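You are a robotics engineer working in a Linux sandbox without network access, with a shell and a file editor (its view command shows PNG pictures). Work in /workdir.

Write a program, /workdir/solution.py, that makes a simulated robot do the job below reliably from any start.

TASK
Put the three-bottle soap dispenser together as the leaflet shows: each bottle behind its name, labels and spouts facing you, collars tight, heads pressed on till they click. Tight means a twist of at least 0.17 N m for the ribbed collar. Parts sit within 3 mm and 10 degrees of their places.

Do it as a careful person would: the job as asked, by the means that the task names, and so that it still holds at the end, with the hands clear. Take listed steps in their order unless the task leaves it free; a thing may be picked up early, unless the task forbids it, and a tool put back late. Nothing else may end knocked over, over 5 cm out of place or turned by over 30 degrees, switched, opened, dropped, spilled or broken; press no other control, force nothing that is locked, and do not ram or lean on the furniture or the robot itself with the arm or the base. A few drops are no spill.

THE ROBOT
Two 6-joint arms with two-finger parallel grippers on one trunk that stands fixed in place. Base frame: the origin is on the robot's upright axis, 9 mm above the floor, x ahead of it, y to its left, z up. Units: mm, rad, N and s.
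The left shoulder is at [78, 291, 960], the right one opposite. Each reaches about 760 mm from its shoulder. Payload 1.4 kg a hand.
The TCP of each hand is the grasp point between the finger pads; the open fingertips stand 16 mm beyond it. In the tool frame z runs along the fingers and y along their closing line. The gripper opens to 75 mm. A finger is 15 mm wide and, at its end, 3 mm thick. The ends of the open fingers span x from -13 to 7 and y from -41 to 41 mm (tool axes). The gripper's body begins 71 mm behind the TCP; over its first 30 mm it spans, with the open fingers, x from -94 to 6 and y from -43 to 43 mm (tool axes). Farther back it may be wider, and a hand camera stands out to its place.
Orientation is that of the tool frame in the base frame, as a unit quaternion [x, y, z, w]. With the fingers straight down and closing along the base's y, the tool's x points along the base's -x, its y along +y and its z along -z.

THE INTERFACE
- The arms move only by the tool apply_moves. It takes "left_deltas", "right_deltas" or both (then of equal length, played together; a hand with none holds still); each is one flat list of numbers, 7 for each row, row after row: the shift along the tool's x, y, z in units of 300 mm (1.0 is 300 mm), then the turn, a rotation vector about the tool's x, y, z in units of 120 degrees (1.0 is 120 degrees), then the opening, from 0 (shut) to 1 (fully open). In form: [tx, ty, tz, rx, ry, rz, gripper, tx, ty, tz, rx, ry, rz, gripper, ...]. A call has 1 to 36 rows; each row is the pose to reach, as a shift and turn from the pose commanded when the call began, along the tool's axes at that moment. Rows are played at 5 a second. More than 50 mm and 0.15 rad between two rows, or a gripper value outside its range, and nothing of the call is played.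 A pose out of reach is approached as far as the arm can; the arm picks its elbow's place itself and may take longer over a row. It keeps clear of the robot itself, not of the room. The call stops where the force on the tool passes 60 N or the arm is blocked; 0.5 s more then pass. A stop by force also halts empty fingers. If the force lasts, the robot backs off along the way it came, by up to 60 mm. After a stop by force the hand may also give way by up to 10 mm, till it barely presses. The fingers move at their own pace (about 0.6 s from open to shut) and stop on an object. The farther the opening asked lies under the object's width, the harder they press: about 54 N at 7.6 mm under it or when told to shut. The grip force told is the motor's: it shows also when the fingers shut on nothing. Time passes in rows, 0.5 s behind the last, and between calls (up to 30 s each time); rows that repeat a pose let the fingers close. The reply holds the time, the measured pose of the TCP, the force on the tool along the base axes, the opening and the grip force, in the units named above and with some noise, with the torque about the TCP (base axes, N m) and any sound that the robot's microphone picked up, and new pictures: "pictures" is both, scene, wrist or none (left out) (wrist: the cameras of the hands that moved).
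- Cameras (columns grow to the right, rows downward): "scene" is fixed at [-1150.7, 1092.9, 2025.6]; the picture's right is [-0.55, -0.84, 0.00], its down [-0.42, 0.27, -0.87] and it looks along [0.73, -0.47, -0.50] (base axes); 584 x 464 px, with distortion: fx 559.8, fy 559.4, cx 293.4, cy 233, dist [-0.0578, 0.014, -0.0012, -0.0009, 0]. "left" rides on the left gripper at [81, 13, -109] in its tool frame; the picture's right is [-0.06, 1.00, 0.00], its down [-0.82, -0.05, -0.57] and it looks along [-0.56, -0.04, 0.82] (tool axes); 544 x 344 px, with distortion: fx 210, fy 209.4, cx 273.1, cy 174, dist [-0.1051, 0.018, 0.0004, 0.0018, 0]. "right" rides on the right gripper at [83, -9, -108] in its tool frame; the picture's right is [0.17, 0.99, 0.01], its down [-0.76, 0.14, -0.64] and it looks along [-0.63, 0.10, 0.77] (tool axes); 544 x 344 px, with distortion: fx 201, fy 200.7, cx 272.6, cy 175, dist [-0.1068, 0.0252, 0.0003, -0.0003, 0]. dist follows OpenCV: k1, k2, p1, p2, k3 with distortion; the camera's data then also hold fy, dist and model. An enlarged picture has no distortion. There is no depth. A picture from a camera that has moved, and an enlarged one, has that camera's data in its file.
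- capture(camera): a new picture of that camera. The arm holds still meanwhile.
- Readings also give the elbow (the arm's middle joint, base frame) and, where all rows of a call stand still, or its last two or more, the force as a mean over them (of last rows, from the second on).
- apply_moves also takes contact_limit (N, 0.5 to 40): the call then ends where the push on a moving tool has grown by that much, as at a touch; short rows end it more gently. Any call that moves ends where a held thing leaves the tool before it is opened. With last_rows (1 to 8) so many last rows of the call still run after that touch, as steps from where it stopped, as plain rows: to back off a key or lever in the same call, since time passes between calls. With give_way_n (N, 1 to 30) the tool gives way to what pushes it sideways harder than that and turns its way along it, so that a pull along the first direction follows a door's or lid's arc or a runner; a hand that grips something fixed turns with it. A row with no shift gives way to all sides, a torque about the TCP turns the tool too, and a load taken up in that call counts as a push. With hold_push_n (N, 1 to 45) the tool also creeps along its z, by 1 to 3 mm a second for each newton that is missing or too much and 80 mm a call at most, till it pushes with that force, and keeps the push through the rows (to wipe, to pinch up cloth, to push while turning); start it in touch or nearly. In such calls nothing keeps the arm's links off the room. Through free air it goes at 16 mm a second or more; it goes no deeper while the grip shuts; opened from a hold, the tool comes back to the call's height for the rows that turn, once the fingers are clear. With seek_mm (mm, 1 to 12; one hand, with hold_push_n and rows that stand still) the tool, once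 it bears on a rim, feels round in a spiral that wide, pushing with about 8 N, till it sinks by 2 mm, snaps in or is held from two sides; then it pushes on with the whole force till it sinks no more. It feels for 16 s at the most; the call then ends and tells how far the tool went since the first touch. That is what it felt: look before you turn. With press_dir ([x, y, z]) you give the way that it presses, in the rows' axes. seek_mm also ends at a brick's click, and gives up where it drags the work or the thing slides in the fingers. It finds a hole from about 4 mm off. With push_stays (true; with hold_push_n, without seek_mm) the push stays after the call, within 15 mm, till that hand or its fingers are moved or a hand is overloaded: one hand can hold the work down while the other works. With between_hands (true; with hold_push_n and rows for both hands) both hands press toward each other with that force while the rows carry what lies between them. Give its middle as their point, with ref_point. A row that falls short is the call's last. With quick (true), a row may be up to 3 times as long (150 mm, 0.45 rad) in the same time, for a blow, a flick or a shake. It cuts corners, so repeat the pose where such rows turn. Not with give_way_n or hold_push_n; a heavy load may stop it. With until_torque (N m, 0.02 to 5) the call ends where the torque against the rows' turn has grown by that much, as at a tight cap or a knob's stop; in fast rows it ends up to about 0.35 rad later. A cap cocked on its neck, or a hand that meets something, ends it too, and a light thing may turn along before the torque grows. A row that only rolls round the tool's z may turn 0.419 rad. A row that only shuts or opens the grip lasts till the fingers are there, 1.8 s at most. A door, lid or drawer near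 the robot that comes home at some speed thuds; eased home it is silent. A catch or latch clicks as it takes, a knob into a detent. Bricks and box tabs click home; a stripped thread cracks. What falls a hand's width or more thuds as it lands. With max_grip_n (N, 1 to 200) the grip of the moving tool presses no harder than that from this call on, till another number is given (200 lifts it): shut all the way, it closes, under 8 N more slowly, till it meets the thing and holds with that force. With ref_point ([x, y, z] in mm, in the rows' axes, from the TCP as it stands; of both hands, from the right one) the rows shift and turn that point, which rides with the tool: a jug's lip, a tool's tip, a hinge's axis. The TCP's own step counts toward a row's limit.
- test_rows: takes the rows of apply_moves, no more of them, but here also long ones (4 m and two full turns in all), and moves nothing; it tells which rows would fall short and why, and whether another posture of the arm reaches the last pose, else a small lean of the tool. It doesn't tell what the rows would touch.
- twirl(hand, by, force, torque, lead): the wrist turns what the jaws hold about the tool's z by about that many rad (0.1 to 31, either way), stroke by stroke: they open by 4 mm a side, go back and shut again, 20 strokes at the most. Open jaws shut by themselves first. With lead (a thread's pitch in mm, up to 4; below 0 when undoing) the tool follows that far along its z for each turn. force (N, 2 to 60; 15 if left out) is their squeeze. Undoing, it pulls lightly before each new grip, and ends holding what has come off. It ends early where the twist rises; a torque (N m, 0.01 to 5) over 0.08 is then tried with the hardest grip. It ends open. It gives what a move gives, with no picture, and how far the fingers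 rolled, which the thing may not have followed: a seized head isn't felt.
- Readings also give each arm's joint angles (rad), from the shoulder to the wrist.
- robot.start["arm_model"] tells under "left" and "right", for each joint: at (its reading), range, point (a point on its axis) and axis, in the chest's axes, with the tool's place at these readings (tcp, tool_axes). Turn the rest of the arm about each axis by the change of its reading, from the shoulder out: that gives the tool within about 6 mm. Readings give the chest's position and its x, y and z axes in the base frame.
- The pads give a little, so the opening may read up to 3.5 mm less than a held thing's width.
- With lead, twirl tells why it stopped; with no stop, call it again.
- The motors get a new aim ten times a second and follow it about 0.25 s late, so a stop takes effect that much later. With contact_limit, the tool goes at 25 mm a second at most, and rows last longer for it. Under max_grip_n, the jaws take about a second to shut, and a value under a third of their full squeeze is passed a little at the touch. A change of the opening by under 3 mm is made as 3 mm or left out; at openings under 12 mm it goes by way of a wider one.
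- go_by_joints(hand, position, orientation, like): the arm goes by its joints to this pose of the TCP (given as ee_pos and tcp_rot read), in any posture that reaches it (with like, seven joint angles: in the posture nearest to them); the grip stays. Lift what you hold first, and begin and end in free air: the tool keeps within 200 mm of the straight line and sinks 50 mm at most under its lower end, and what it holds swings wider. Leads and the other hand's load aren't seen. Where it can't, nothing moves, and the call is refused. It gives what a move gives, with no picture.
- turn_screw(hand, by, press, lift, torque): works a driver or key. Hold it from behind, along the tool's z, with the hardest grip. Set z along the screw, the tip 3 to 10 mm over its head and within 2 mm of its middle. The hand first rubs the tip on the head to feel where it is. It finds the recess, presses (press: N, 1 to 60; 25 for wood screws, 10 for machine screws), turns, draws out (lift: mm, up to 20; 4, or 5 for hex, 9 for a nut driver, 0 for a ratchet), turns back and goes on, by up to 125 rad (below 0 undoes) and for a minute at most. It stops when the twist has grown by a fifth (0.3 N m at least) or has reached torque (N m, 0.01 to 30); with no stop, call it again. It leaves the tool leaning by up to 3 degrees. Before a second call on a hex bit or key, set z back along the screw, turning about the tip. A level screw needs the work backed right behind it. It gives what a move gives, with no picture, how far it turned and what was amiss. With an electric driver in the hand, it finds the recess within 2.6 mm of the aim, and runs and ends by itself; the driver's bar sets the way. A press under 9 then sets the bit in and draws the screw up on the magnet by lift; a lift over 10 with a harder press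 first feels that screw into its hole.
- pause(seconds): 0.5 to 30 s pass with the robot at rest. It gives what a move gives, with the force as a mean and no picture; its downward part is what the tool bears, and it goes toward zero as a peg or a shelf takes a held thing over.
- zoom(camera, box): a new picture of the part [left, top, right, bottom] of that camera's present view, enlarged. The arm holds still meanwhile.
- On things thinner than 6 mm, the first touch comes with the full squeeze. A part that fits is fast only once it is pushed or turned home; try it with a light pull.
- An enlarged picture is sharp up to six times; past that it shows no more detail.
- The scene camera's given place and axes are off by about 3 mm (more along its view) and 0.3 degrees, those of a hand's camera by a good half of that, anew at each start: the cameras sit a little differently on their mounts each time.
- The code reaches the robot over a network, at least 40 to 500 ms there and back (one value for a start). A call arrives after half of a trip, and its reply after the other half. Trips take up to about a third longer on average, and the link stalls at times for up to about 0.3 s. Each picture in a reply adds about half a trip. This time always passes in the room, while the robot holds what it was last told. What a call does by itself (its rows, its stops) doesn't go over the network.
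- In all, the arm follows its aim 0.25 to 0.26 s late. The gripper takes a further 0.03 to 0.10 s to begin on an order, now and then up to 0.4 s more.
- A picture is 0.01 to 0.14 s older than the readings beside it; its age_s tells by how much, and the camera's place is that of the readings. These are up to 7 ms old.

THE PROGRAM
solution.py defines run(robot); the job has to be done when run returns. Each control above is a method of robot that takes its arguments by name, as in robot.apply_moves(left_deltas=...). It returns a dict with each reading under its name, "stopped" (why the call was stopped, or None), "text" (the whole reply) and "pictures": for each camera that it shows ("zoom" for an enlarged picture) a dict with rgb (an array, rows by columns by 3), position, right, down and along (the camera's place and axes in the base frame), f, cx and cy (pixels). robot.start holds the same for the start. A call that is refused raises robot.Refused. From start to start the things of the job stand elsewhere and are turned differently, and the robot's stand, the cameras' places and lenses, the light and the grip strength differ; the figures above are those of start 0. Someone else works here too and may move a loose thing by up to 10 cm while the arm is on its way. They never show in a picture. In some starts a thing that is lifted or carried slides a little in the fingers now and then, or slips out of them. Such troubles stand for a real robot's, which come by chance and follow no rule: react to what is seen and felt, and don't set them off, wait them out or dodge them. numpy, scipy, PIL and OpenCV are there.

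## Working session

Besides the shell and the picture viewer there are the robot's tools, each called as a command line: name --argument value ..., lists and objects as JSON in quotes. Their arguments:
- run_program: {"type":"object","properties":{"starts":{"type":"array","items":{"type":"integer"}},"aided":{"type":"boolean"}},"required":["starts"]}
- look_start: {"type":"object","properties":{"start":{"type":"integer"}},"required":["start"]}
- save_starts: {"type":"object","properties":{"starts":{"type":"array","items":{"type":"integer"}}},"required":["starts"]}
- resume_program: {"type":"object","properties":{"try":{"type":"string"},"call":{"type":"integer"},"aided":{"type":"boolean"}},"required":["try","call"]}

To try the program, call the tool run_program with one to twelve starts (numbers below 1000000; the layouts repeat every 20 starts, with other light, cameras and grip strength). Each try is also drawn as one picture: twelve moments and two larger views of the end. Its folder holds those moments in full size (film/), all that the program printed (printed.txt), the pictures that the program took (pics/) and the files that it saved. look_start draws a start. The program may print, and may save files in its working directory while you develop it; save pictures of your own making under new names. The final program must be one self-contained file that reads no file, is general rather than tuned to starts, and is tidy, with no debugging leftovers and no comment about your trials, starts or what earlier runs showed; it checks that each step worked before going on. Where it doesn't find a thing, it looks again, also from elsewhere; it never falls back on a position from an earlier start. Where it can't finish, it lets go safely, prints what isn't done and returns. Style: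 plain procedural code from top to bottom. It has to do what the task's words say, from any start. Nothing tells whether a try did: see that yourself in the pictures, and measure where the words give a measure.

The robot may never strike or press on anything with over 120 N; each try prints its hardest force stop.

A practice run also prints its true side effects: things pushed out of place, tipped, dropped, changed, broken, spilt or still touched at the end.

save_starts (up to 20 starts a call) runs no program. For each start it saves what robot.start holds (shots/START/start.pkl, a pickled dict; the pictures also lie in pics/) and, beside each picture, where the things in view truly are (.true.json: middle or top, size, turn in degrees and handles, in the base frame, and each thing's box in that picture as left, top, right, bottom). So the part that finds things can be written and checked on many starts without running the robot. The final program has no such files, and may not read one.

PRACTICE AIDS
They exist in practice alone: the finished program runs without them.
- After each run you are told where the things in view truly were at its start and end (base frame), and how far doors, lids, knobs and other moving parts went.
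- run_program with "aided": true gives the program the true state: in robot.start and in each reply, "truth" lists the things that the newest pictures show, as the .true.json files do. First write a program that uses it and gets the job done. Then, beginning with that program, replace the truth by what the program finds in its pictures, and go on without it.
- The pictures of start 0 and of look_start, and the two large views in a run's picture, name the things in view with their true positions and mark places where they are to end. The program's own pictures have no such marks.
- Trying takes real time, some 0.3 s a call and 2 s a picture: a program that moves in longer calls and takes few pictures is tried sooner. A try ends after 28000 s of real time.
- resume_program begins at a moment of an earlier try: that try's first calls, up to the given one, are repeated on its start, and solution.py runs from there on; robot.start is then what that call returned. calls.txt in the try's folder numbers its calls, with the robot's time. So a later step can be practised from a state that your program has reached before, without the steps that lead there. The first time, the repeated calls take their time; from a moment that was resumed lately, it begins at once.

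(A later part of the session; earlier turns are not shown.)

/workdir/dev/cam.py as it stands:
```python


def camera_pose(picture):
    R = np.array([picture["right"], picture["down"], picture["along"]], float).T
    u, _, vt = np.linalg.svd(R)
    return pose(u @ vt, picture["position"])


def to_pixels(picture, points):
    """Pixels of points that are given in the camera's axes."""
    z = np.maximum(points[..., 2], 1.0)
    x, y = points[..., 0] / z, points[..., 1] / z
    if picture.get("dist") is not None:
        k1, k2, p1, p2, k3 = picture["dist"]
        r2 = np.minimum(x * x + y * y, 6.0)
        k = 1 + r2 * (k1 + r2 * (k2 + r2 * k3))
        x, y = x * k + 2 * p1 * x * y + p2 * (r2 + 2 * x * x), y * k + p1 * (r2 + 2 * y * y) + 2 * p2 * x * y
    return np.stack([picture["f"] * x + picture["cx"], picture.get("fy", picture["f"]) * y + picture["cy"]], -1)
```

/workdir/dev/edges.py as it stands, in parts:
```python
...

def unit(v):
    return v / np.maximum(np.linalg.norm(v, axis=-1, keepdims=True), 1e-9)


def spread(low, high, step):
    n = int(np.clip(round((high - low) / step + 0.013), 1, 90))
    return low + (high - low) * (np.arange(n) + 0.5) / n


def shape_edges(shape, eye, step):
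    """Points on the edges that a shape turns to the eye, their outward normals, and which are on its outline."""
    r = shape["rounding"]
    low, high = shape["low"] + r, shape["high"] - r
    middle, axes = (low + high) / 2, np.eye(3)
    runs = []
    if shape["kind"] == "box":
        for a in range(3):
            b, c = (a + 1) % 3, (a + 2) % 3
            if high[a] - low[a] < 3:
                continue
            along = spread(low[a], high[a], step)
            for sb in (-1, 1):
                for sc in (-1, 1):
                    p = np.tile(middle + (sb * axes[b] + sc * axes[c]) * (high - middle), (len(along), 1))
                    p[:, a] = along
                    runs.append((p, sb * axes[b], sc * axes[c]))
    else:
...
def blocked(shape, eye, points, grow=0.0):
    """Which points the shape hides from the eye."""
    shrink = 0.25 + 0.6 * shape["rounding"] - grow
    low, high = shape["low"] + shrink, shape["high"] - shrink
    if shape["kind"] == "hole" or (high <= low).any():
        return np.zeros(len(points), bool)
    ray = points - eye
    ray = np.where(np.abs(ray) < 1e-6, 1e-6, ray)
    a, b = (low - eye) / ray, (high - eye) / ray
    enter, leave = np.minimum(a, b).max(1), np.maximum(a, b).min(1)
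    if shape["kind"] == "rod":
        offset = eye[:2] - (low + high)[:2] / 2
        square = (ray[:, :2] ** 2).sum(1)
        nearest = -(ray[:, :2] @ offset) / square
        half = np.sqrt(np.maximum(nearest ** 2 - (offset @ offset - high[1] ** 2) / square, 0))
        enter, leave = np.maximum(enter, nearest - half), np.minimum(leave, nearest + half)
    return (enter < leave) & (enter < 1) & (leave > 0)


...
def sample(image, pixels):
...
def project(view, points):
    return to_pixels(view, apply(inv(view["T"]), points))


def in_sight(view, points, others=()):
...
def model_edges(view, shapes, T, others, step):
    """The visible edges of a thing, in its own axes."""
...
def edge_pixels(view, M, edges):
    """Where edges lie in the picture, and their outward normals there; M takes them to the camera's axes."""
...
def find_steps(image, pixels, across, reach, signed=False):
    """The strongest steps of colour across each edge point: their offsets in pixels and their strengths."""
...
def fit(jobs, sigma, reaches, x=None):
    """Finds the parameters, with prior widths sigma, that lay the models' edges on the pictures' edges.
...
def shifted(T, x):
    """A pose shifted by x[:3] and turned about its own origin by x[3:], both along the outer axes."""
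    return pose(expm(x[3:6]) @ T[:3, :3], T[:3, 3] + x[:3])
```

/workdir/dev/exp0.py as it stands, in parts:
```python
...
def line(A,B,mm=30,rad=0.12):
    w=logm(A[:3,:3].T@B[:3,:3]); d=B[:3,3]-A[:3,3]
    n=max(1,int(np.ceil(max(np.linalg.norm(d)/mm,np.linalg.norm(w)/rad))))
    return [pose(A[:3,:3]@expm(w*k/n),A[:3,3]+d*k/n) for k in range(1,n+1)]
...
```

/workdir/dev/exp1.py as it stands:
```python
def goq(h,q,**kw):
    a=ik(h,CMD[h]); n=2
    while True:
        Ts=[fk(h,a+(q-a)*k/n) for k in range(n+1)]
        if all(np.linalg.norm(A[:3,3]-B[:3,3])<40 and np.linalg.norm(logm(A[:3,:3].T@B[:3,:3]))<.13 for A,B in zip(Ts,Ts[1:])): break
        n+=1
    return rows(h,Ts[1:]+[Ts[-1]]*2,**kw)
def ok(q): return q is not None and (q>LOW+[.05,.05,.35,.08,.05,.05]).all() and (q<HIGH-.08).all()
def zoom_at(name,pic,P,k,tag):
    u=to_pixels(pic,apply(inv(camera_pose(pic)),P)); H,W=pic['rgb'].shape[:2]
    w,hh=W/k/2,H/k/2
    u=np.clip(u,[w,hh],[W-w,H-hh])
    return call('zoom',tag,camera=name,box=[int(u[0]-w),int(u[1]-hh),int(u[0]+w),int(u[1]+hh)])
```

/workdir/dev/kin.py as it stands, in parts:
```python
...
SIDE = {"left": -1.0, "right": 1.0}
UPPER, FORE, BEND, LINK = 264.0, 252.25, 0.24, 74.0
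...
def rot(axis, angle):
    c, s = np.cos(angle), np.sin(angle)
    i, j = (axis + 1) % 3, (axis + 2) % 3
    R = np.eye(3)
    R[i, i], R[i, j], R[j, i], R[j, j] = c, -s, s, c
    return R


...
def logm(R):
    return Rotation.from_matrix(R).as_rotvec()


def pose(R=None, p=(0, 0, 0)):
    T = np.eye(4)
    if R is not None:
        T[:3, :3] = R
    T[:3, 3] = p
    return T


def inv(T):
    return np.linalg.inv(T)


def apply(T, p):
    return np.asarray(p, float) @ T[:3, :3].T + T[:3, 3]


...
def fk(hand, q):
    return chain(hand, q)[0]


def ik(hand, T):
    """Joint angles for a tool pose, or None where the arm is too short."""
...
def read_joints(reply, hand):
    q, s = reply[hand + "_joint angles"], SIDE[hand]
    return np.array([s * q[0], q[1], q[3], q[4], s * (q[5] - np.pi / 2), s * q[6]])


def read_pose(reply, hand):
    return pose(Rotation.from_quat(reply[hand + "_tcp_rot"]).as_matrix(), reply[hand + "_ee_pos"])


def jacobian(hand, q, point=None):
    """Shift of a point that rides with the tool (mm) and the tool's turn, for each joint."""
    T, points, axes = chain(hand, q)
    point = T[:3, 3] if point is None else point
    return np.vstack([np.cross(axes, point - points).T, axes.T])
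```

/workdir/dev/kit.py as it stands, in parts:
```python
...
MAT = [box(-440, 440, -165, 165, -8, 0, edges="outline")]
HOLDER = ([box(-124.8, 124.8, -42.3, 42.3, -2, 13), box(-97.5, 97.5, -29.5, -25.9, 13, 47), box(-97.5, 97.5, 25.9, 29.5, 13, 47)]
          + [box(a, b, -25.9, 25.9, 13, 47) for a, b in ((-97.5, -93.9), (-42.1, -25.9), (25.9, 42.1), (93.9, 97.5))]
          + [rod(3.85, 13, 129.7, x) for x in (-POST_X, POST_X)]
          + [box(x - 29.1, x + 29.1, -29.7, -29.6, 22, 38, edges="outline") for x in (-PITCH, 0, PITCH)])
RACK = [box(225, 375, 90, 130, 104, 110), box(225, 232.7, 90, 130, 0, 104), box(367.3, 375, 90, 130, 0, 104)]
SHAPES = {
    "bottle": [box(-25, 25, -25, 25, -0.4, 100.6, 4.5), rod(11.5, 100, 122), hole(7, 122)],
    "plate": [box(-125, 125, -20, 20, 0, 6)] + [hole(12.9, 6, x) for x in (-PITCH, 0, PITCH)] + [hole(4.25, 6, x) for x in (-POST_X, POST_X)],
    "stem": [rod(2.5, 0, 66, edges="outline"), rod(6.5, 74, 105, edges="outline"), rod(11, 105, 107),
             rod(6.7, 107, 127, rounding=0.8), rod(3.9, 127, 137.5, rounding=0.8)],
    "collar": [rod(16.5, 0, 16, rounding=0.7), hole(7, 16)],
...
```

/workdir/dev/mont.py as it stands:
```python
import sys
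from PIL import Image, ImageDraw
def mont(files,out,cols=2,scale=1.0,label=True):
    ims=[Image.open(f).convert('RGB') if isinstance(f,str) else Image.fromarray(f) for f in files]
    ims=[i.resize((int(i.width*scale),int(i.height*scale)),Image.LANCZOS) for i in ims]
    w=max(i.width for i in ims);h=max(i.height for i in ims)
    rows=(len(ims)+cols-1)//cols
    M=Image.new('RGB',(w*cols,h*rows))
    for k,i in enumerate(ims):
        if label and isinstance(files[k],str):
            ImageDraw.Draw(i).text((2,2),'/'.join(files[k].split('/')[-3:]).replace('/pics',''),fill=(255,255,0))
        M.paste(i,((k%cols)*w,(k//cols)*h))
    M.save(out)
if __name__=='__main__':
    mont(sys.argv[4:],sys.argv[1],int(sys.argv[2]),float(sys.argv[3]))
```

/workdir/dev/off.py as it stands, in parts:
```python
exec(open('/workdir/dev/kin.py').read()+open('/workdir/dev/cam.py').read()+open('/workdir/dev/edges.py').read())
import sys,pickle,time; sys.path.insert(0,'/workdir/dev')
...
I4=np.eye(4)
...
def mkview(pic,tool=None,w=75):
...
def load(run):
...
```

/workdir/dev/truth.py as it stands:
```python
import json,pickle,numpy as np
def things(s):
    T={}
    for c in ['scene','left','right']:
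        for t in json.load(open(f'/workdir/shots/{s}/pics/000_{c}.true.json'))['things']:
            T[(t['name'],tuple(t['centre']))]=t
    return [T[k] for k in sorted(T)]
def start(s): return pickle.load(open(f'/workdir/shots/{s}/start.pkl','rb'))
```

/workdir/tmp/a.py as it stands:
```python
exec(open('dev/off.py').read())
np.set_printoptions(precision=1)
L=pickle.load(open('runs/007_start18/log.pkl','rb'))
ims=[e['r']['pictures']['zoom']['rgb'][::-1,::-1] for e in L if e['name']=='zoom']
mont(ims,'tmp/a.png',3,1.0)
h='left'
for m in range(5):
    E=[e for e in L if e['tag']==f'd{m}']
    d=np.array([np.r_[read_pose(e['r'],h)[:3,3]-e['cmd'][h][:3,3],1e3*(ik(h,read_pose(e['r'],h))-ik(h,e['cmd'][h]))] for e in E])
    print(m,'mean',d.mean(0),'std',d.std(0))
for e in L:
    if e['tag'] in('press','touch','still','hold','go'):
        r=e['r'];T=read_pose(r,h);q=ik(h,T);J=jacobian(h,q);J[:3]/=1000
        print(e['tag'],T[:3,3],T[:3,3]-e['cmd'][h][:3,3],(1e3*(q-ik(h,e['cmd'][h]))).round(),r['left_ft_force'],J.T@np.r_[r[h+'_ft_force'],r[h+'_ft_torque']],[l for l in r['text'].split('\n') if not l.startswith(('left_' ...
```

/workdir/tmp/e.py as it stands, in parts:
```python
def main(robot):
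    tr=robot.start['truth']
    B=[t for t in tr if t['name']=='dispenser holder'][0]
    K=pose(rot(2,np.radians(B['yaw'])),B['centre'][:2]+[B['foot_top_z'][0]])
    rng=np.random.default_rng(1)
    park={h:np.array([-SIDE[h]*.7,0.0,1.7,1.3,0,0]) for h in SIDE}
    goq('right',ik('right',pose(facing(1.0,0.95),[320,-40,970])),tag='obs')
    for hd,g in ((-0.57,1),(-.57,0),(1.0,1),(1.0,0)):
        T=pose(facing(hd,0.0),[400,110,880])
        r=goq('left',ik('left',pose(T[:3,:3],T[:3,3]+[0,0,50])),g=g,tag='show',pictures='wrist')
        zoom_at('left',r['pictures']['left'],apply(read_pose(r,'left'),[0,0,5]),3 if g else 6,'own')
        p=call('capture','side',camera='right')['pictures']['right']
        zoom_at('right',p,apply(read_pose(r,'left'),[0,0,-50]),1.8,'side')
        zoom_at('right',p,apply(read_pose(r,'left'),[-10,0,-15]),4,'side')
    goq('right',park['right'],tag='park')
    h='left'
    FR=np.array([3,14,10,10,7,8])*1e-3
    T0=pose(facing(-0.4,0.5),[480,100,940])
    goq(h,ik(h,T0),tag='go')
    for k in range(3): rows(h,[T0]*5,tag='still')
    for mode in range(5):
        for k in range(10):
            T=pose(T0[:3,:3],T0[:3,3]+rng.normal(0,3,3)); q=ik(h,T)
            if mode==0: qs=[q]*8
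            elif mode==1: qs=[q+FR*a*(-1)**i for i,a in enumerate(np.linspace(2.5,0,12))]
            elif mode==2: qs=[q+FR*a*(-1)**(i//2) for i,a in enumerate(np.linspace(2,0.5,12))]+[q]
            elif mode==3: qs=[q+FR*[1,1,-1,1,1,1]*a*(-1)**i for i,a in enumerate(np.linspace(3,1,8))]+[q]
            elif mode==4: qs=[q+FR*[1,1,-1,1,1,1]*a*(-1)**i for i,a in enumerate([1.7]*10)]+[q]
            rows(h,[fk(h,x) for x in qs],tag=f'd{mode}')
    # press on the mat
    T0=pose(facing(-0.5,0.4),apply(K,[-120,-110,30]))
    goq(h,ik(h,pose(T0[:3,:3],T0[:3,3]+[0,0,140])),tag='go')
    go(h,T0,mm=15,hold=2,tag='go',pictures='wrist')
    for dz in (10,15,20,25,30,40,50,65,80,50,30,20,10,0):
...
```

View /workdir/tmp/a.png

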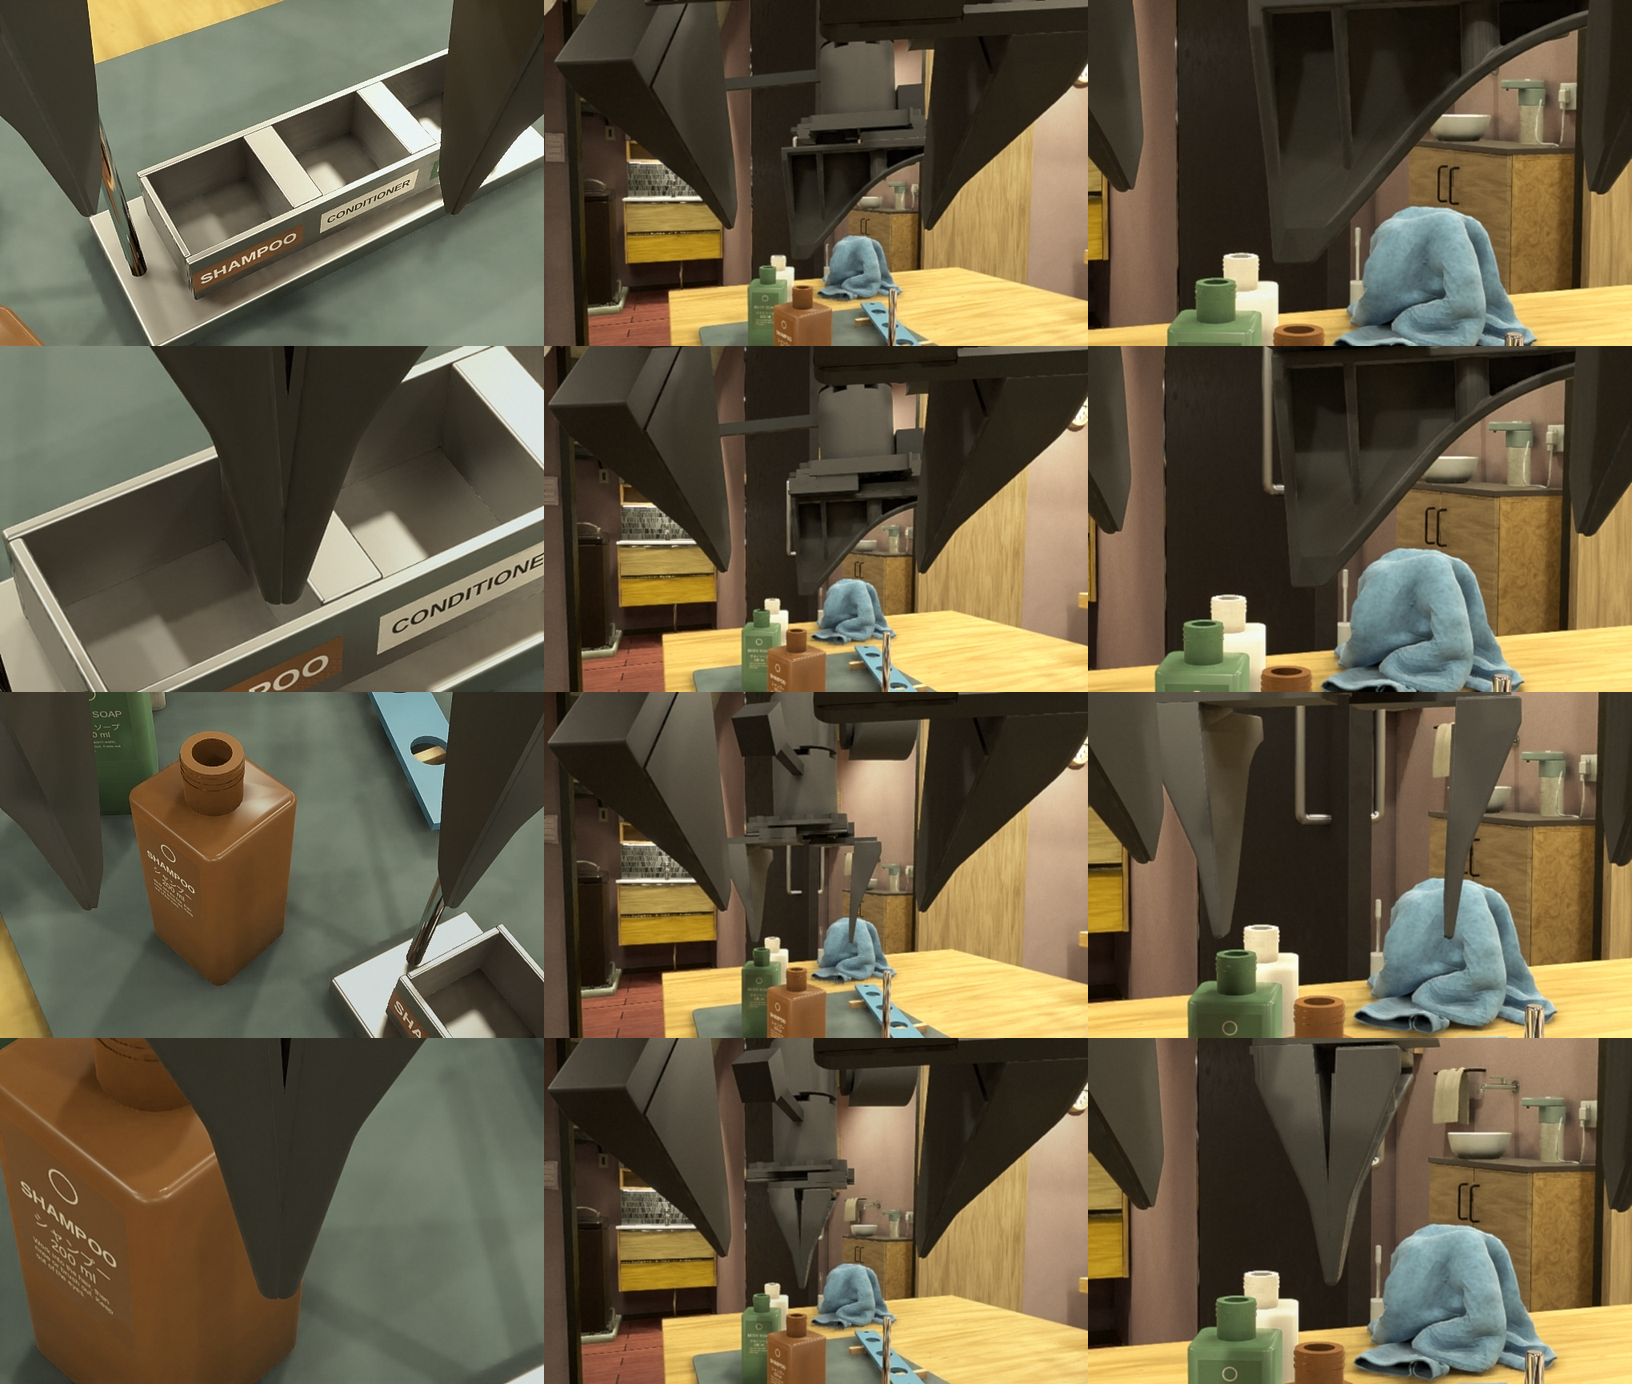

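```bash
cd /workdir; python3 - <<'EOF'
s=open('tmp/e.py').read()
a=s.index("    goq('right',ik");b=s.index("    goq('right',park")
s=s[:a]+s[b:]
s=s.replace("np.linspace(2.5,0,12)","np.linspace(2,0.7,12)").replace("np.linspace(2,0.5,12)","np.linspace(1.6,0.5,12)").replace("enumerate(np.linspace(2,0.7,12))]","enumerate(np.linspace(2,0.7,12))]+[q]")
open('tmp/e.py','w').write(s)
s=open('dev/edges.py').read()
s=s.replace('''def unit(v):''','''def stroke(start, end, outward):
    return {"kind": "stroke", "low": np.array(start, float), "high": np.array(end, float), "outward": outward, "rounding": 0.0, "edges": "outline"}


def unit(v):''')
s=s.replace('''    runs = []
    if shape["kind"] == "box":''','''    runs = []
    if shape["kind"] == "stroke":
        points = low + spread(0, np.linalg.norm(high - low), step)[:, None] * unit(high - low)
        return points, 0 * points + shape["outward"], 0 * points + unit(high - low), np.ones(len(points), bool)
    if shape["kind"] == "box":''')
s=s.replace('''if shape["kind"] == "hole" or (high''','''if shape["kind"] in ("hole", "stroke") or (high''')
open('dev/edges.py','w').write(s)
EOF
sed -i 's/007_start18/008_start18/; /^ims/d; /^mont/d' tmp/a.py; cat dev/kin.py dev/cam.py dev/exp0.py dev/exp1.py tmp/e.py > solution.py
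cat > tmp/b.py <<'EOF'
exec(open('dev/off.py').read())
from truth import start
VS=[]
for s in range(20):
    d=start(s)
    for h in SIDE:
        v=mkview(d['pictures'][h]); v['T']=inv(read_pose(d,h))@camera_pose(v); VS.append([v])
C=np.array([np.r_[v[0]['T'][:3,3],v[0]['T'][:3,2],v[0]['f']] for v in VS]); print(C.min(0),C.max(0))
for run in ('005_start2','005_start5','005_start18'):
    V,K,s,tr=load(run)
    for h in SIDE:
        g=[mkview(v) for v in V if v['zoom'] and v['hand']==h]
        for v in g: v['T']=inv(read_pose(v['r'],h))@camera_pose(v)
        VS.append(g)
# segments: inner (y=37.5): x,z ; outer (x=5.5): y,z
SEG=np.array([[(4,37.5,15.5),(-4,37.5,15.5)],[(-7,37.5,13),(-26,37.5,-13)],[(5.5,40.5,14),(5.5,43.5,-10)],[(5.5,45,-16),(5.5,55,-45)],[(5.5,38,15.7),(5.5,39.7,15.7)]],float)
DIR=[(0,0,1),(1,0,0),(0,1,0),(0,1,0),(0,0,1)]; OUT=[(0,-1,0),(0,-1,0),(0,1,0),(0,1,0),(1,0,1)]
def sh(k,seg): return [stroke(seg[0]*[1,s,1],seg[1]*[1,s,1],np.array(OUT[k])*[1,s,1]) for s in(-1,1)]
X=np.zeros((len(VS),6))
for it in range(8):
    for k in range(5):
        A=[];b=[]
        for g,x in zip(VS,X):
          for v in g:
            v=dict(v,T=shifted(v['T'],x)); e=model_edges(v,sh(k,SEG[k]),I4,[],1.5)
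            if not len(e[0]): continue
            u,n=edge_pixels(v,inv(v['T']),e)
            pl,st=find_steps(-v['tone'].mean(2),u,n,np.ceil(v['f']/200*(7 if it<2 else 2)),True)
            d=np.array(DIR[k])*np.c_[1+0*e[0][:,1],np.sign(e[0][:,1]),1+0*e[0][:,1]]
            j=((project(v,e[0]+.01*d)-u)*n).sum(1)/.01; t=np.linalg.norm(np.c_[e[0][:,0],abs(e[0][:,1]),e[0][:,2]]-SEG[k,0],axis=1)/np.linalg.norm(SEG[k,1]-SEG[k,0])
            ok=st[:,0]>4; A+=list(np.c_[1-t,t][ok]); b+=list((pl[:,0]/j)[ok])
        A=np.array(A);b=np.array(b);w=np.ones(len(b))
        for _ in range(6): c=np.linalg.lstsq(A*w[:,None],b*w,rcond=None)[0]; r=b-A@c; w=1/np.sqrt(1+(r/(1.5*np.median(abs(r))))**2)
        SEG[k]+=c[:,None]*DIR[k]
        if it==7: print(SEG[k].round(2).tolist(),np.median(abs(r)).round(2))
    if it>=1:
      for i,g in enumerate(VS):
        X[i],H,n=fit([dict(view=v,shapes=sum((sh(k,SEG[k]) for k in range(5)),[]),poses=lambda x,v=v:(shifted(v['T'],x),I4),cue=-v['tone'].mean(2)) for v in g],[2]*3+[.003]*3,[12,6,3,2])
      X[:,:3]-=np.median(X[:40,:3],0)*(it<7)
print(X[:40].mean(0),X[:40].std(0)*[1,1,1,1e3,1e3,1e3]); print(X[40:,:3].round(1).tolist()); print(X[[4,5,10,11,36,37],:3].round(1).tolist())
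EOF
python3 tmp/b.py
```

```text
[  75.59  -11.33 -112.76   -0.68   -0.11    0.73  181.3 ] [  88.42   12.69 -106.68   -0.54    0.12    0.84  274.2 ]
[[4.0, 37.5, 15.24], [-4.0, 37.5, 15.3]] 0.87
[[-8.35, 37.5, 13.0], [-27.85, 37.5, -13.0]] 1.35
[[5.5, 40.39, 14.0], [5.5, 44.65, -10.0]] 0.24
[[5.5, 46.81, -16.0], [5.5, 58.89, -45.0]] 0.23
[[5.5, 38.0, 15.04], [5.5, 39.7, 15.04]] 0.3
[ 0.08  0.33  0.07 -0.    0.   -0.  ] [1.66 1.01 1.39 0.38 0.32 0.34]
[[-1.7, 0.4, 2.6], [-2.7, -0.1, 3.0], [2.8, 1.3, -3.8], [-0.4, -0.3, 0.9], [0.0, 1.1, 1.8], [0.9, -2.3, -1.3]]
[[-1.9, 0.3, 2.3], [-3.0, -0.1, 2.1], [1.9, 0.9, -1.6], [-0.5, 0.1, 1.0], [-0.4, 1.5, 1.6], [0.1, -1.9, -0.1]]
```

run_program --starts '[18]' --aided true

```text
start 18: the program ran to its end; ended at 193 s after 77 calls; force stops 1, the hardest at 60 N; side effects: dp bottle0 is still touched; picture: runs/008_start18/film.png
truly, at the start (base frame, mm): square shampoo bottle middle [437.0, 189.0, 806.0], turned -80.0 degrees; pump stem middle [556.0, -246.0, 818.0], turned 120.0 degrees; square conditioner bottle middle [490.0, 374.0, 806.0], turned 153.0 degrees; pump stem middle [550.0, -291.0, 818.0], turned -161.0 degrees; square body soap bottle middle [444.0, 304.0, 806.0], turned -31.0 degrees; pump stem middle [544.0, -337.0, 818.0], turned -77.0 degrees; neck plate middle [629.0, 271.0, 761.0], turned -114.0 degrees; ribbed collar middle [422.0, -187.0, 755.0], turned -168.0 degrees; pump head middle [369.0, -202.0, 757.0], turned -124.0 degrees; ribbed collar middle [412.0, -277.0, 755.0], turned 38.0 degrees; pump head middle [358.0, -256.0, 757.0], turned 25.0 degrees; ribbed collar middle [408.0, -371.0, 755.0], turned 97.0 degrees; pump head middle [346.0, -353.0, 757.0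], turned -11.0 degrees; dispenser holder middle [483.0, 8.0, 809.0], turned -97.0 degrees; dispenser kit board middle [483.0, 8.0, 796.0], turned -97.0 degrees
truly, at the end (base frame, mm): square shampoo bottle middle [442.0, 181.0, 807.0], turned -46.0 degrees; pump stem middle [556.0, -246.0, 818.0], turned 120.0 degrees; square conditioner bottle middle [490.0, 373.0, 806.0], turned 153.0 degrees; pump stem middle [550.0, -291.0, 818.0], turned -161.0 degrees; square body soap bottle middle [444.0, 303.0, 806.0], turned -31.0 degrees; pump stem middle [545.0, -337.0, 818.0], turned -77.0 degrees; neck plate middle [629.0, 271.0, 761.0], turned -114.0 degrees; ribbed collar middle [422.0, -187.0, 755.0], turned -168.0 degrees; pump head middle [369.0, -202.0, 757.0], turned -124.0 degrees; ribbed collar middle [412.0, -277.0, 755.0], turned 38.0 degrees; pump head middle [358.0, -256.0, 757.0], turned 25.0 degrees; ribbed collar middle [408.0, -371.0, 755.0], turned 97.0 degrees; pump head middle [346.0, -353.0, 757.0], turned -11.0 degrees; dispenser holder middle [483.0, 7.0, 809.0], turned -97.0 degrees; dispenser kit board middle [483.0, 7.0, 796.0], turned -97.0 degrees
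STOP press stopped in row 5 (left hand): the force on the tool passed its limit at 60 N (the readings are from after the stop); the commanded pose is now the measured one
STOP touch stopped in row 7 (left hand): the force on the tool changed by as much as was asked; the commanded pose now lies on the row's line, as far along as the tool got
```

```bash
cd /workdir; python3 tmp/a.py
```

```text
0 mean [-0.6 -0.2 -0.5  1.1  4.  -5.7  7.8  6.4  2.5] std [ 2.1  0.9  2.6  3.   7.4 10.   6.9  2.9  4. ]
1 mean [ 0.1  0.  -1.2  0.5  3.7 -1.6  0.9  0.8 -0.1] std [1.  0.5 1.3 1.5 3.4 4.5 2.9 2.1 1.8]
2 mean [ 0.3 -0.3 -0.8 -0.1  3.2 -2.   0.4 -0.1 -2.2] std [0.7 0.8 2.  1.5 2.5 4.4 4.7 1.9 1.2]
3 mean [-0.   0.2 -1.4  0.7  3.4 -0.3  0.4  0.7 -1.8] std [0.9 0.5 1.  1.4 2.8 3.6 3.2 1.3 1.7]
4 mean [-0.1  0.3 -1.3  0.6  1.   3.2 -2.8 -0.4 -3. ] std [0.8 0.8 0.9 2.2 2.6 3.2 4.5 2.3 1.7]
go [476.8 101.2 941.5] [-3.2  1.2  1.5] [ 2. -3. -5. 20.  9.  6.] [-4.7, 2.8, -1.3] [ 0.2  0.7  1.9  1.4 -0.   0.1] []
still [476.8 101.2 941.5] [-3.2  1.2  1.5] [ 2. -3. -5. 20.  9.  6.] [-4.7, 3.1, -2.3] [ 0.3  1.2  2.2  1.5 -0.1  0.1] []
still [476.8 101.2 941.5] [-3.2  1.2  1.5] [ 2. -3. -5. 20.  9.  6.] [-4.6, 1.8, -2.0] [-0.2  1.   2.   1.4  0.1  0. ] []
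still [476.8 101.2 941.5] [-3.2  1.2  1.5] [ 2. -3. -5. 20.  9.  6.] [-4.9, 2.6, -2.2] [0.1 1.1 2.2 1.5 0.  0. ] []
go [391.3 140.9 914.9] [ 2.9  0.4 -2.1] [  0.  15. -11.   1. -12. -11.] [4.4, -1.0, 1.4] [ 0.4 -0.6 -1.7 -1.1 -0.2 -0. ] []
go [391.7 137.9 783. ] [ 3.3 -2.6  6. ] [ -6. -14.  -6.   4. -11. -11.] [-0.4, -1.7, 3.4] [-0.6 -1.2 -0.9 -0.2  0.2 -0.1] []
press [394.  135.9 775.6] [ 5.6 -4.6  8.6] [ -5. -22.  -2.  -8.  -4.  -8.] [-0.1, -0.2, 3.3] [-0.  -1.1 -0.7 -0.1  0.  -0. ] []
press [392.6 135.7 767.2] [ 4.2 -4.8  5.2] [ -6. -10.  -8.  -3.  -1.  -7.] [-1.4, 0.4, 1.1] [-0.1 -0.1  0.3  0.2  0.  -0. ] []
press [390.6 137.4 761.5] [ 2.2 -3.1  4.5] [-4. -9. -9. 10. -0. -7.] [-0.1, -1.0, 1.5] [-0.3 -0.6 -0.4 -0.1  0.2 -0.1] []
press [390.6 137.4 761.1] [ 2.2 -3.1  9.1] [ -3. -24.  -9.  23.   2.  -7.] [-1.8, 0.7, 4.2] [-0.  -1.1 -0.1  0.3  0.1 -0.1] []
press [390.7 137.4 760.7] [ 2.3 -3.1 13.7] [ -3. -39. -11.  40.   2.  -6.] [-2.4, 0.6, 10.5] [-0.2 -3.2 -1.3  0.   0.3 -0.1] []
press [390.4 136.7 759.7] [ 2.  -3.8 22.7] [ -0. -68. -14.  72.  13.  -6.] [-5.1, 3.0, 17.4] [ 0.  -4.8 -1.2  0.5  0.5 -0.1] []
press [390.3 136.  758.7] [ 1.9 -4.5 31.7] [  4. -97. -18. 106.  27.  -6.] [-8.5, 6.7, 25.7] [ 0.6 -6.7 -0.9  1.3  0.6 -0.1] []
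press [388.4 136.5 754.8] [-0.  -4.  42.8] [   8. -137.  -16.  153.   37.   -7.] [-13.1, 8.9, 38.2] [ 0.6 -9.9 -1.3  1.8  0.8 -0.2] []
press [388.2 136.1 759.8] [-0.2 -4.4 62.8] [   9. -201.  -25.  236.   44.   -5.] [1.1, -0.6, 4.3] [ 0.  -1.7 -1.4 -0.4 -0.1  0. ] ['stops so far: 1, the hardest at 60 N', 'stopped in row 5 (left hand): the force on the tool passed its limit at 60 N (the readings are from after the stop); the commanded pose is now the measured one']
press [384.4 139.  777.7] [-4.  -1.5 50.7] [  12. -159.  -29.  204.   44.   -4.] [0.2, -0.5, -2.9] [-0.1  0.8  0.4 -0.   0.1 -0. ] ['stops so far: 1, the hardest at 60 N']
press [384.9 139.6 797.1] [-3.5 -0.9 50.1] [  14. -144.  -50.  214.   43.   -3.] [-0.8, 0.3, -3.3] [-0.   1.2  1.1  0.3 -0.  -0. ] ['stops so far: 1, the hardest at 60 N']
press [385.8 139.4 807.1] [-2.6 -1.1 50.1] [  14. -135.  -62.  217.   43.   -4.] [-0.7, 0.7, -3.1] [ 0.2  1.2  1.1  0.4 -0.1 -0. ] ['stops so far: 1, the hardest at 60 N']
press [386.1 139.5 816.8] [-2.3 -1.  49.8] [  15. -128.  -69.  215.   43.   -3.] [-0.5, -1.1, -1.7] [-0.4  0.5  0.4  0.   0.2 -0.1] ['stops so far: 1, the hardest at 60 N']
press [385.1 139.9 826.1] [-3.3 -0.6 49.1] [  16. -123.  -72.  214.   46.   -3.] [-1.5, 0.0, -2.3] [-0.2  0.9  1.   0.4  0.  -0.1] ['stops so far: 1, the hardest at 60 N']
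go [385.1 139.9 826.2] [-3.3 -0.6 49.2] [  16. -123.  -72.  215.   46.   -3.] [-0.7, -0.4, -1.9] [-0.2  0.6  0.6  0.1  0.1 -0.1] ['stops so far: 1, the hardest at 60 N']
touch [391.7 135.5 824.6] [  3.3  -5.  107.6] [  12. -305.  -96.  391.   46.   -2.] [-0.5, -0.4, -0.2] [-0.2  0.1  0.1  0.1  0.1  0. ] ['stops so far: 1, the hardest at 60 N', "stopped in row 7 (left hand): the force on the tool changed by as much as was asked; the commanded pose now lies on the row's line, as far along as the tool got"]
still [391.8 135.5 824.6] [  3.4  -5.  107.6] [  12. -304.  -96.  391.   46.   -2.] [-0.3, -0.1, -1.0] [-0.1  0.4  0.3  0.1  0.1 -0. ] ['stops so far: 1, the hardest at 60 N']
hold [396.  130.5 759.2] [  7.6 -10.   42.2] [   5. -121.  -33.  127.   44.   -6.] [-1.9, 1.1, 9.1] [ 0.  -2.9 -1.2 -0.1  0.1  0. ] ['stops so far: 1, the hardest at 60 N']
still [396.  130.5 759.2] [  7.6 -10.   42.2] [   5. -121.  -33.  127.   44.   -6.] [-1.9, 1.9, 8.2] [ 0.2 -2.4 -0.7  0.2 -0.   0.1] ['stops so far: 1, the hardest at 60 N']
go [387.1 137.4 818. ] [-1.3 -3.1 21. ] [ 12. -48. -36.  91.  47.  -2.] [-0.9, 0.2, -2.7] [-0.1  1.   1.   0.3 -0.  -0. ] ['stops so far: 1, the hardest at 60 N']
```

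```bash
cd /workdir; cat > dev/track.py <<'EOF'


# What is known so far: the robot, each arm's readings, the calibration and the loose things.
STATE = {}
ARMS = {}
THINGS = []

# The calibration is one Kalman filter: the kit's place, turn and scale, then for each arm
# six joint offsets, three sags under weight and six joint plays that change as the arm moves.
BLOCK = {"left": 5, "right": 20}
OFFSET_SIGMA = [0.015, 0.018, 0.018, 0.05, 0.03, 0.035]
SAG, SAG_SIGMA = [0.0012, 0.0012, 0.005], [0.0005, 0.001, 0.004]
PLAY_SIGMA = np.array([0.003, 0.002, 0.002, 0.005, 0.005, 0.006])
EYE = np.eye(4)


def to_kit(T, theta=None):
    theta = STATE["theta"] if theta is None else theta
    R = rot(2, -theta[3])
    return pose(R @ T[:3, :3], R @ (T[:3, 3] - theta[:3]) / theta[4])


def to_base(T):
    theta = STATE["theta"]
    R = rot(2, theta[3])
    return pose(R @ T[:3, :3], R @ T[:3, 3] * theta[4] + theta[:3])


def scale():
    return STATE["theta"][4]


def joint_error(hand, q, theta=None):
    """How far the joints truly stand from their readings."""
    part = (STATE["theta"] if theta is None else theta)[BLOCK[hand]:]
    pitch = q[1] + q[2] + q[3]
    wrist = (0.97 + 0.52 * np.cos(q[4])) * np.sin(pitch)
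    elbow = wrist + 5.1 * np.sin(q[1] + q[2] - BEND)
    weight = [0, elbow + 8.5 * np.sin(q[1]), elbow, wrist, 0.52 * np.sin(q[4]) * np.cos(pitch), 0]
    return part[:6] + part[[6, 6, 7, 8, 8, 8]] * weight + part[9:15]


def hand_pose(hand, q=None, theta=None, mount=EYE):
    """Where the tool, or a thing mounted on it, truly is in the kit's frame."""
    q = ARMS[hand]["q"] if q is None else q
    return to_kit(fk(hand, q + joint_error(hand, q, theta)) @ mount, theta)


def joints_for(hand, T):
    """The joint readings at which the tool truly stands at a pose of the kit's frame."""
    q = ik(hand, to_base(T))
    return None if q is None else q - joint_error(hand, q - joint_error(hand, q))


def take_readings(reply):
    for hand, arm in ARMS.items():
        q, T = read_joints(reply, hand), read_pose(reply, hand)
        model, weight = fk(hand, q), np.array([6.0] * 3 + [1000.0] * 3)
        A = jacobian(hand, q) * weight[:, None]
        miss = np.r_[T[:3, 3] - model[:3, 3], logm(T[:3, :3] @ model[:3, :3].T)] * weight
        q = q + np.linalg.solve(A.T @ A + np.eye(6) / 0.0007 ** 2, A.T @ miss)
        if "theta" in STATE:
            moved = np.abs(q - arm["q"])
            keep = np.ones(len(STATE["theta"]))
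            play = BLOCK[hand] + 9 + np.arange(6)
            keep[play] = np.exp(-moved.sum() / 0.8 - np.minimum(moved / 0.05, 0.15))
            STATE["theta"] = STATE["theta"] * np.where(moved.sum() > 0.1, keep, 1)
            STATE["spread"] = STATE["spread"] * np.outer(keep, keep)
            STATE["spread"][play, play] += (1 - keep[play] ** 2) * PLAY_SIGMA ** 2
        arm.update(q=q, read=T, width=reply[hand + "_gripper_width"], force=np.array(reply[hand + "_ft_force"]))


def hand_hulls(width):
    """Corners of convex pieces of the gripper, in the tool's frame."""
    tip = [(5, 0, 15.5), (-6.5, 0, 15.5), (5.5, 2.8, 15.3), (-6.5, 2.8, 15.3)]
    knee = [(5.5, 0, -11), (-26.5, 0, -11), (5.5, 7.3, -11), (-26.5, 7.3, -11)]
    root = [(5.5, 0, -72), (-88, 0, -66), (5.5, 32, -69), (-88, 25, -72)]
    reach = max(50.0, width / 2 + 30)
    hulls = [np.array([(x, y, z) for x in (-94, 7) for y in (-reach, reach) for z in (-69, -125)], float)]
    for side in (-1, 1):
        hulls += [(np.array(piece, float) + [0, width / 2, 0]) * [1, side, 1] for piece in (tip + knee, knee + root)]
    return hulls


def make_view(picture, camera):
    """A picture made ready for measuring: its tones, the gripper's mask and the camera's pose in the kit's frame."""
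    view = dict(picture, camera=camera, mask=np.zeros(picture["rgb"].shape[:2], np.uint8))
    view["tone"] = cv2.GaussianBlur(16 * np.sqrt(picture["rgb"].astype(np.float32) + 10), (0, 0), 0.6)
    if camera == "scene":
        view["T"] = STATE.get("scene")
    elif "mount" in ARMS[camera]:
        arm = ARMS[camera]
        view["T"] = hand_pose(camera, mount=arm["mount"]) if "theta" in STATE else None
        for corners in hand_hulls(arm["width"]):
            points = ((corners[:, None] + corners) / 2).reshape(-1, 3)
            cv2.fillConvexPoly(view["mask"], cv2.convexHull(to_pixels(view, apply(inv(arm["mount"]), points)).round().astype(np.int32)), 1)
        margin = 2 * int(2.5 + view["f"] / 250) + 1
        view["mask"] = cv2.dilate(view["mask"], np.ones((margin, margin), np.uint8))
    return view


def calibrate_mount(hand, pictures):
    """Finds the camera's true place on the hand from the outlines of the fingers."""
    arm = ARMS[hand]
    given = inv(fk(hand, arm["q"])) @ camera_pose(pictures[0])
    lines = [((4, 0, 15.25), (-4, 0, 15.3), (0, -1, 0)), ((-8.35, 0, 13), (-27.85, 0, -13), (0, -1, 0)), ((5.5, 2.9, 14), (5.5, 7.15, -10), (0, 1, 0)),
             ((5.5, 9.3, -16), (5.5, 21.4, -45), (0, 1, 0)), ((5.5, 0.5, 15.05), (5.5, 2.2, 15.05), (1, 0, 1))]
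    gap = np.array([0, arm["width"] / 2, 0])
    shapes = [stroke((a + gap) * flip, (b + gap) * flip, out * flip) for a, b, out in lines for flip in np.array([(1, -1, 1), (1, 1, 1)])]
    arm.pop("mount", None)
    views = [make_view(picture, hand) for picture in pictures]
    jobs = [{"view": view, "shapes": shapes, "poses": lambda x: (shifted(given, x), EYE), "cue": -view["tone"].mean(2)} for view in views]
    x, _, found = fit(jobs, [2] * 3 + [0.003] * 3, [12, 6, 3, 2])
    arm["mount"] = shifted(given, x) if share(found) > 0.4 else given


def share(found):
    return found[:, 0].sum() / max(found[:, 1].sum(), 1)


def standing(skip=None):
    """Shapes and poses of all that stands on the table."""
    loose = [(SHAPES[thing["kind"]], thing["T"]) for thing in THINGS if thing is not skip and not thing.get("hand")]
    return [(MAT, EYE), (HOLDER, EYE), (RACK, EYE)] + loose


def in_hands(skip=None):
    return [(SHAPES[thing["kind"]], hand_pose(thing["hand"]) @ thing["grip"]) for thing in THINGS if thing is not skip and thing.get("hand")]


def mat_cue(view):
    return cv2.GaussianBlur(0.5 * view["tone"][..., 2] - view["tone"][..., 0], (0, 0), 0.8)


def landmark_jobs(views, camera):
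    """Jobs for fit that hold the mat and what stands on it against the views; camera(x) is the pose tried."""
    jobs, others = [], standing() + in_hands()
    for view in views:
        for number, (shapes, T) in enumerate(standing()):
            job = {"view": view, "shapes": shapes, "others": others, "slack": 0.25 if number < 3 else 1.5, "poses": lambda x, T=T: (camera(x), T)}
            if shapes is MAT:
                jobs.append(dict(job, cue=mat_cue(view), step=5))
            elif number < 3 or in_sight(view, apply(T, [shape["high"] for shape in shapes])).any():
                jobs.append(job)
    return jobs


def locate_hand(hand, views):
    """Measures where the hand's camera stands against the kit and takes that into the calibration."""
    theta, P, mount = STATE["theta"], STATE["spread"], ARMS[hand]["mount"]
    expected = hand_pose(hand, mount=mount)
    J = np.zeros((6, len(theta)))
    for k in [*range(5), *range(BLOCK[hand], BLOCK[hand] + 15)]:
        T = hand_pose(hand, theta=theta + 1e-5 * np.eye(len(theta))[k], mount=mount)
        J[:, k] = np.r_[T[:3, 3] - expected[:3, 3], logm(T[:3, :3] @ expected[:3, :3].T)] / 1e-5
    S = J @ P @ J.T + np.diag([0.5] * 3 + [0.0015] * 3) ** 2
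    L = np.linalg.cholesky(S)
    jobs = landmark_jobs(views, lambda x: shifted(expected, L @ x))
    fixed = [job for job in jobs if job["slack"] < 1 and job["view"] is views[0]]
    unsure = np.trace(S[3:, 3:]) > 0.025 ** 2
    x, _, found = fit(fixed, np.ones(6), [8, 4, 2])
    if unsure or share(found) < 0.6:
        wide = np.ones(6) * (1 if unsure else 3)
        for begin in np.random.default_rng(0).normal(size=(14, 6)) * wide * np.linspace(0, 1.3, 14)[:, None]:
            begin = fit(fixed[:1], wide, [30, 15, 8], begin)[0] if unsure else begin
            other, _, count = fit(fixed, wide, [10, 6, 4, 2], begin)
            if share(count) - 0.003 * (other / wide) @ (other / wide) > share(found) - 0.003 * (x / wide) @ (x / wide):
                x, found = other, count
    if share(found) < 0.5 or found[:, 0].sum() < (200 if unsure else 25):
        return False
    x, information, _ = fit(jobs, np.ones(6), [4, 2], x)
    gain = P @ J.T @ inv(S)
    STATE["theta"] = theta + gain @ L @ x
    STATE["spread"] = P - gain @ (S - L @ inv(np.eye(6) + information) @ L.T) @ gain.T
    for view in views:
        view["T"] = shifted(expected, L @ x)
    return True


def find_kit(view, camera, sigma):
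    """Looks for the mat in a view whose camera has about this pose in the base frame, and begins the calibration."""
    cell, height = 6.0, 746.0
    xs, ys = np.arange(-300, 1300, cell), np.arange(-1200, 1200, cell)
    grid = np.stack([*np.meshgrid(xs, ys), np.full((len(ys), len(xs)), height)], -1)
    placed = dict(view, T=camera)
    flat = cv2.GaussianBlur(sample(mat_cue(view), project(placed, grid)), (0, 0), 1.3)
    seen = cv2.erode(in_sight(placed, grid.reshape(-1, 3)).reshape(flat.shape).astype(np.uint8), np.ones((5, 5), np.uint8))
    dy, dx = np.gradient(flat)
    dx, dy = (d * seen / (np.hypot(dx, dy) + 2.0) for d in (dx, dy))
    peaks = []
    for yaw in np.radians(np.arange(-170, -10, 2.0)):
        kernels = np.zeros((2, 171, 171), np.float32)
        corners = np.array([(-1, -1), (1, -1), (1, 1), (-1, 1), (-1, -1)]) * MAT[0]["high"][:2] @ rot(2, yaw)[:2, :2].T * 0.97 / cell
        for a, b in zip(corners, corners[1:]):
            for kernel, inward in zip(kernels, unit(b - a)[::-1] * [-1, 1]):
                cv2.line(kernel, (a + 85).round().astype(int), (b + 85).round().astype(int), float(inward))
        score = sum(cv2.filter2D(d, -1, kernel, borderType=cv2.BORDER_CONSTANT) for d, kernel in zip((dx, dy), kernels))
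        _, top, _, (column, row) = cv2.minMaxLoc(score)
        peaks.append((top / np.hypot(*kernels).sum(), xs[column], ys[row], yaw))
    tries = []
    for _, x, y, yaw in sorted(peaks, reverse=True)[:8]:
        def placing(p, begin=np.array([x, y, height, yaw, 0.97])):
            return to_kit(shifted(camera, p[5:]), begin + p[:5])
        widths = [30, 30, 12, 0.05, 0.03] + [sigma[0]] * 3 + [sigma[1]] * 3
        jobs = landmark_jobs([view], placing)
        p, information, found = fit(jobs, widths, [4, 2], fit(jobs[:1], widths, [16, 8, 4])[0])
        tries.append((share(found[:1]) + share(found[1:]), [x, y, height, yaw, 0.97] + p[:5], inv(information + np.diag(widths) ** 2 / np.array(widths) ** 4), placing(p)))
    quality, kit, spread_, T = max(tries, key=lambda entry: entry[0])
    if quality < 0.9:
        return False
    STATE["theta"] = np.r_[kit, ([0] * 6 + SAG + [0] * 6) * 2]
    STATE["spread"] = np.diag(np.r_[3, 3, 3, 0.003, 0.003, (OFFSET_SIGMA + SAG_SIGMA + list(PLAY_SIGMA)) * 2] ** 2)
    STATE["spread"][:5, :5] += spread_[:5, :5]
    view["T"], view["quality"] = T, quality
    return True
EOF
cat > dev/off2.py <<'EOF'
exec(open('/workdir/dev/off.py').read()); exec(open('/workdir/dev/track.py').read())
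import truth as TR
def begin(n):
    d=TR.start(n); STATE.clear(); THINGS.clear(); ARMS.update(left={},right={}); take_readings(d)
    v=make_view(d['pictures']['scene'],'scene'); ok=find_kit(v,camera_pose(v),(4,.006)); STATE['scene']=v['T']
    return d,v,ok
EOF
cat > tmp/a.py <<'EOF'
exec(open('dev/off2.py').read())
ims=[];out={}
for n in range(20):
    t=time.time(); d,v,ok=begin(n); t1=time.time()-t
    B=[t for t in TR.things(n) if t['name']=='dispenser kit board']; H=[t for t in TR.things(n) if 'bottle' in t['name']][0]
    tk=np.r_[B[0]['centre'][:2],H['foot_top_z'][0],np.radians(B[0]['yaw']),B[0]['size'][0]/880] if B else np.zeros(5)
    o=f"{n} {ok} {v.get('quality',0):.2f} {((STATE['theta'][:5]-tk)*[1,1,1,57,100]).round(1)}"; VV=[v]
    for h in SIDE:
        calibrate_mount(h,[d['pictures'][h]]); w=make_view(d['pictures'][h],h); r=locate_hand(h,[w])
        f=fit(landmark_jobs([w],lambda x:shifted(w['T'],x)),[1e-3]*3+[1e-6]*3,[2])[2]
        o+=f" {h} {r} {f.sum(0)}"
        if r: VV.append(w)
    print(o,((STATE['theta'][:5]-tk)*[1,1,1,57,100]).round(1),'%.1f %.1f'%(t1,time.time()-t))
    out[n]=(VV,tk,dict(STATE))
pickle.dump(out,open('tmp/starts.pkl','wb'))
EOF
python3 tmp/a.py
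```

```text
0 True 1.46 [15.9  5.6  3.7  0.3  0.5] left True [476 578] right True [330 441] [ 1.8  5.1 -3.3  0.4  0.2] 1.8 4.7
1 True 1.48 [499.9 -45.  743.9 -95.8  95.2] left True [321 444] right True [355 492] [494.1 -36.5 749.6 -95.8  94.2] 1.7 4.3
2 True 1.57 [-2.4 -0.1  8.3  0.3 -0.9] left True [440 590] right True [310 426] [-12.5   1.1   1.9   0.3  -0.9] 1.6 4.9
3 True 1.62 [535.6  48.3 743.4 -92.1  95.7] left True [406 553] right True [348 438] [534.4  65.7 753.8 -92.2  93.9] 2.3 5.6
4 True 1.42 [10.7  1.  -3.6  0.1  0.5] left True [590 741] right False [ 18 319] [-3.1 -1.9 -6.2  0.3  0.3] 2.7 6.3
5 True 1.44 [-4.8  3.6  1.5  0.7 -0.1] left True [433 562] right True [253 308] [ 6.6  3.  -1.9  0.6  0.3] 1.9 5.2
6 True 1.52 [ 1.6 -0.6 -0.8 -0.2  0.1] left True [395 566] right True [301 408] [-0.1  2.  -2.5 -0.  -0.2] 1.9 5.3
7 True 0.97 [10.8 15.  -2.2 -0.1  0.9] left True [517 621] right False [ 24 166] [12.8 -1.2 -0.7 -0.3  0.2] 1.9 5.7
8 True 1.58 [-1.7 -2.6  3.9  0.1  0.5] left True [422 557] right True [283 380] [-3.4 -5.4 -2.6  0.1  0.7] 2.4 5.6
9 True 1.46 [-7.3  9.6 -5.4  0.6  0.5] left True [276 392] right False [  2 120] [-2.2  3.5 -1.5  0.5 -0. ] 1.8 4.9
10 True 1.40 [ 1.7  1.7 -3.   0.3  0. ] left True [422 556] right True [346 451] [ 1.9 -1.1 -4.2  0.2  0.3] 2.1 5.7
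11 True 1.25 [ 5.1 -1.4  2.2 -0.1  0.1] left True [482 613] right True [466 579] [-5.2 -2.8 -5.5  0.   0.4] 2.9 7.1
12 True 1.46 [-1.4  0.4  2.   0.1 -0.7] left True [473 609] right True [289 431] [11.5 -0.4 -1.   0.3 -0.5] 2.1 6.3
13 True 1.54 [-0.1 -4.2  6.  -0.3 -0.4] left True [482 619] right True [213 296] [-0.9  2.8 -4.8 -0.1  0.3] 2.2 6.2
14 True 1.51 [-0.4 -3.2 -3.7 -0.5  0.5] left True [354 469] right True [259 397] [-4.   1.4 -3.4 -0.3 -0.2] 1.9 4.8
15 True 1.34 [ 7.2  7.3 -3.5  0.3  0.3] left True [446 646] right True [319 421] [ 1.6  2.1 -1.2  0.5 -0.3] 2.0 5.3
16 True 1.03 [ 7.4 11.4  4.2 -0.8  0.6] left True [469 575] right True [472 601] [ 5.2 -0.4 -0.8 -0.7  0.1] 1.9 5.5
17 True 1.21 [-2.3 -8.4  9.2 -0.4 -0.8] left True [587 767] right False [ 1 81] [10.8 -0.4  3.8 -0.8 -0.4] 2.8 5.5
18 True 1.48 [ 1.8 -3.5 -2.1 -0.3  0.1] left True [403 566] right True [488 666] [ 4.8 -2.1 -0.9 -0.6 -0.1] 1.8 6.7
19 True 1.59 [-2.4 -3.5 -4.8  0.2  0.2] left True [460 625] right True [307 433] [ 4.4  1.2 -3.3  0.6 -0.2] 2.3 6.3
```

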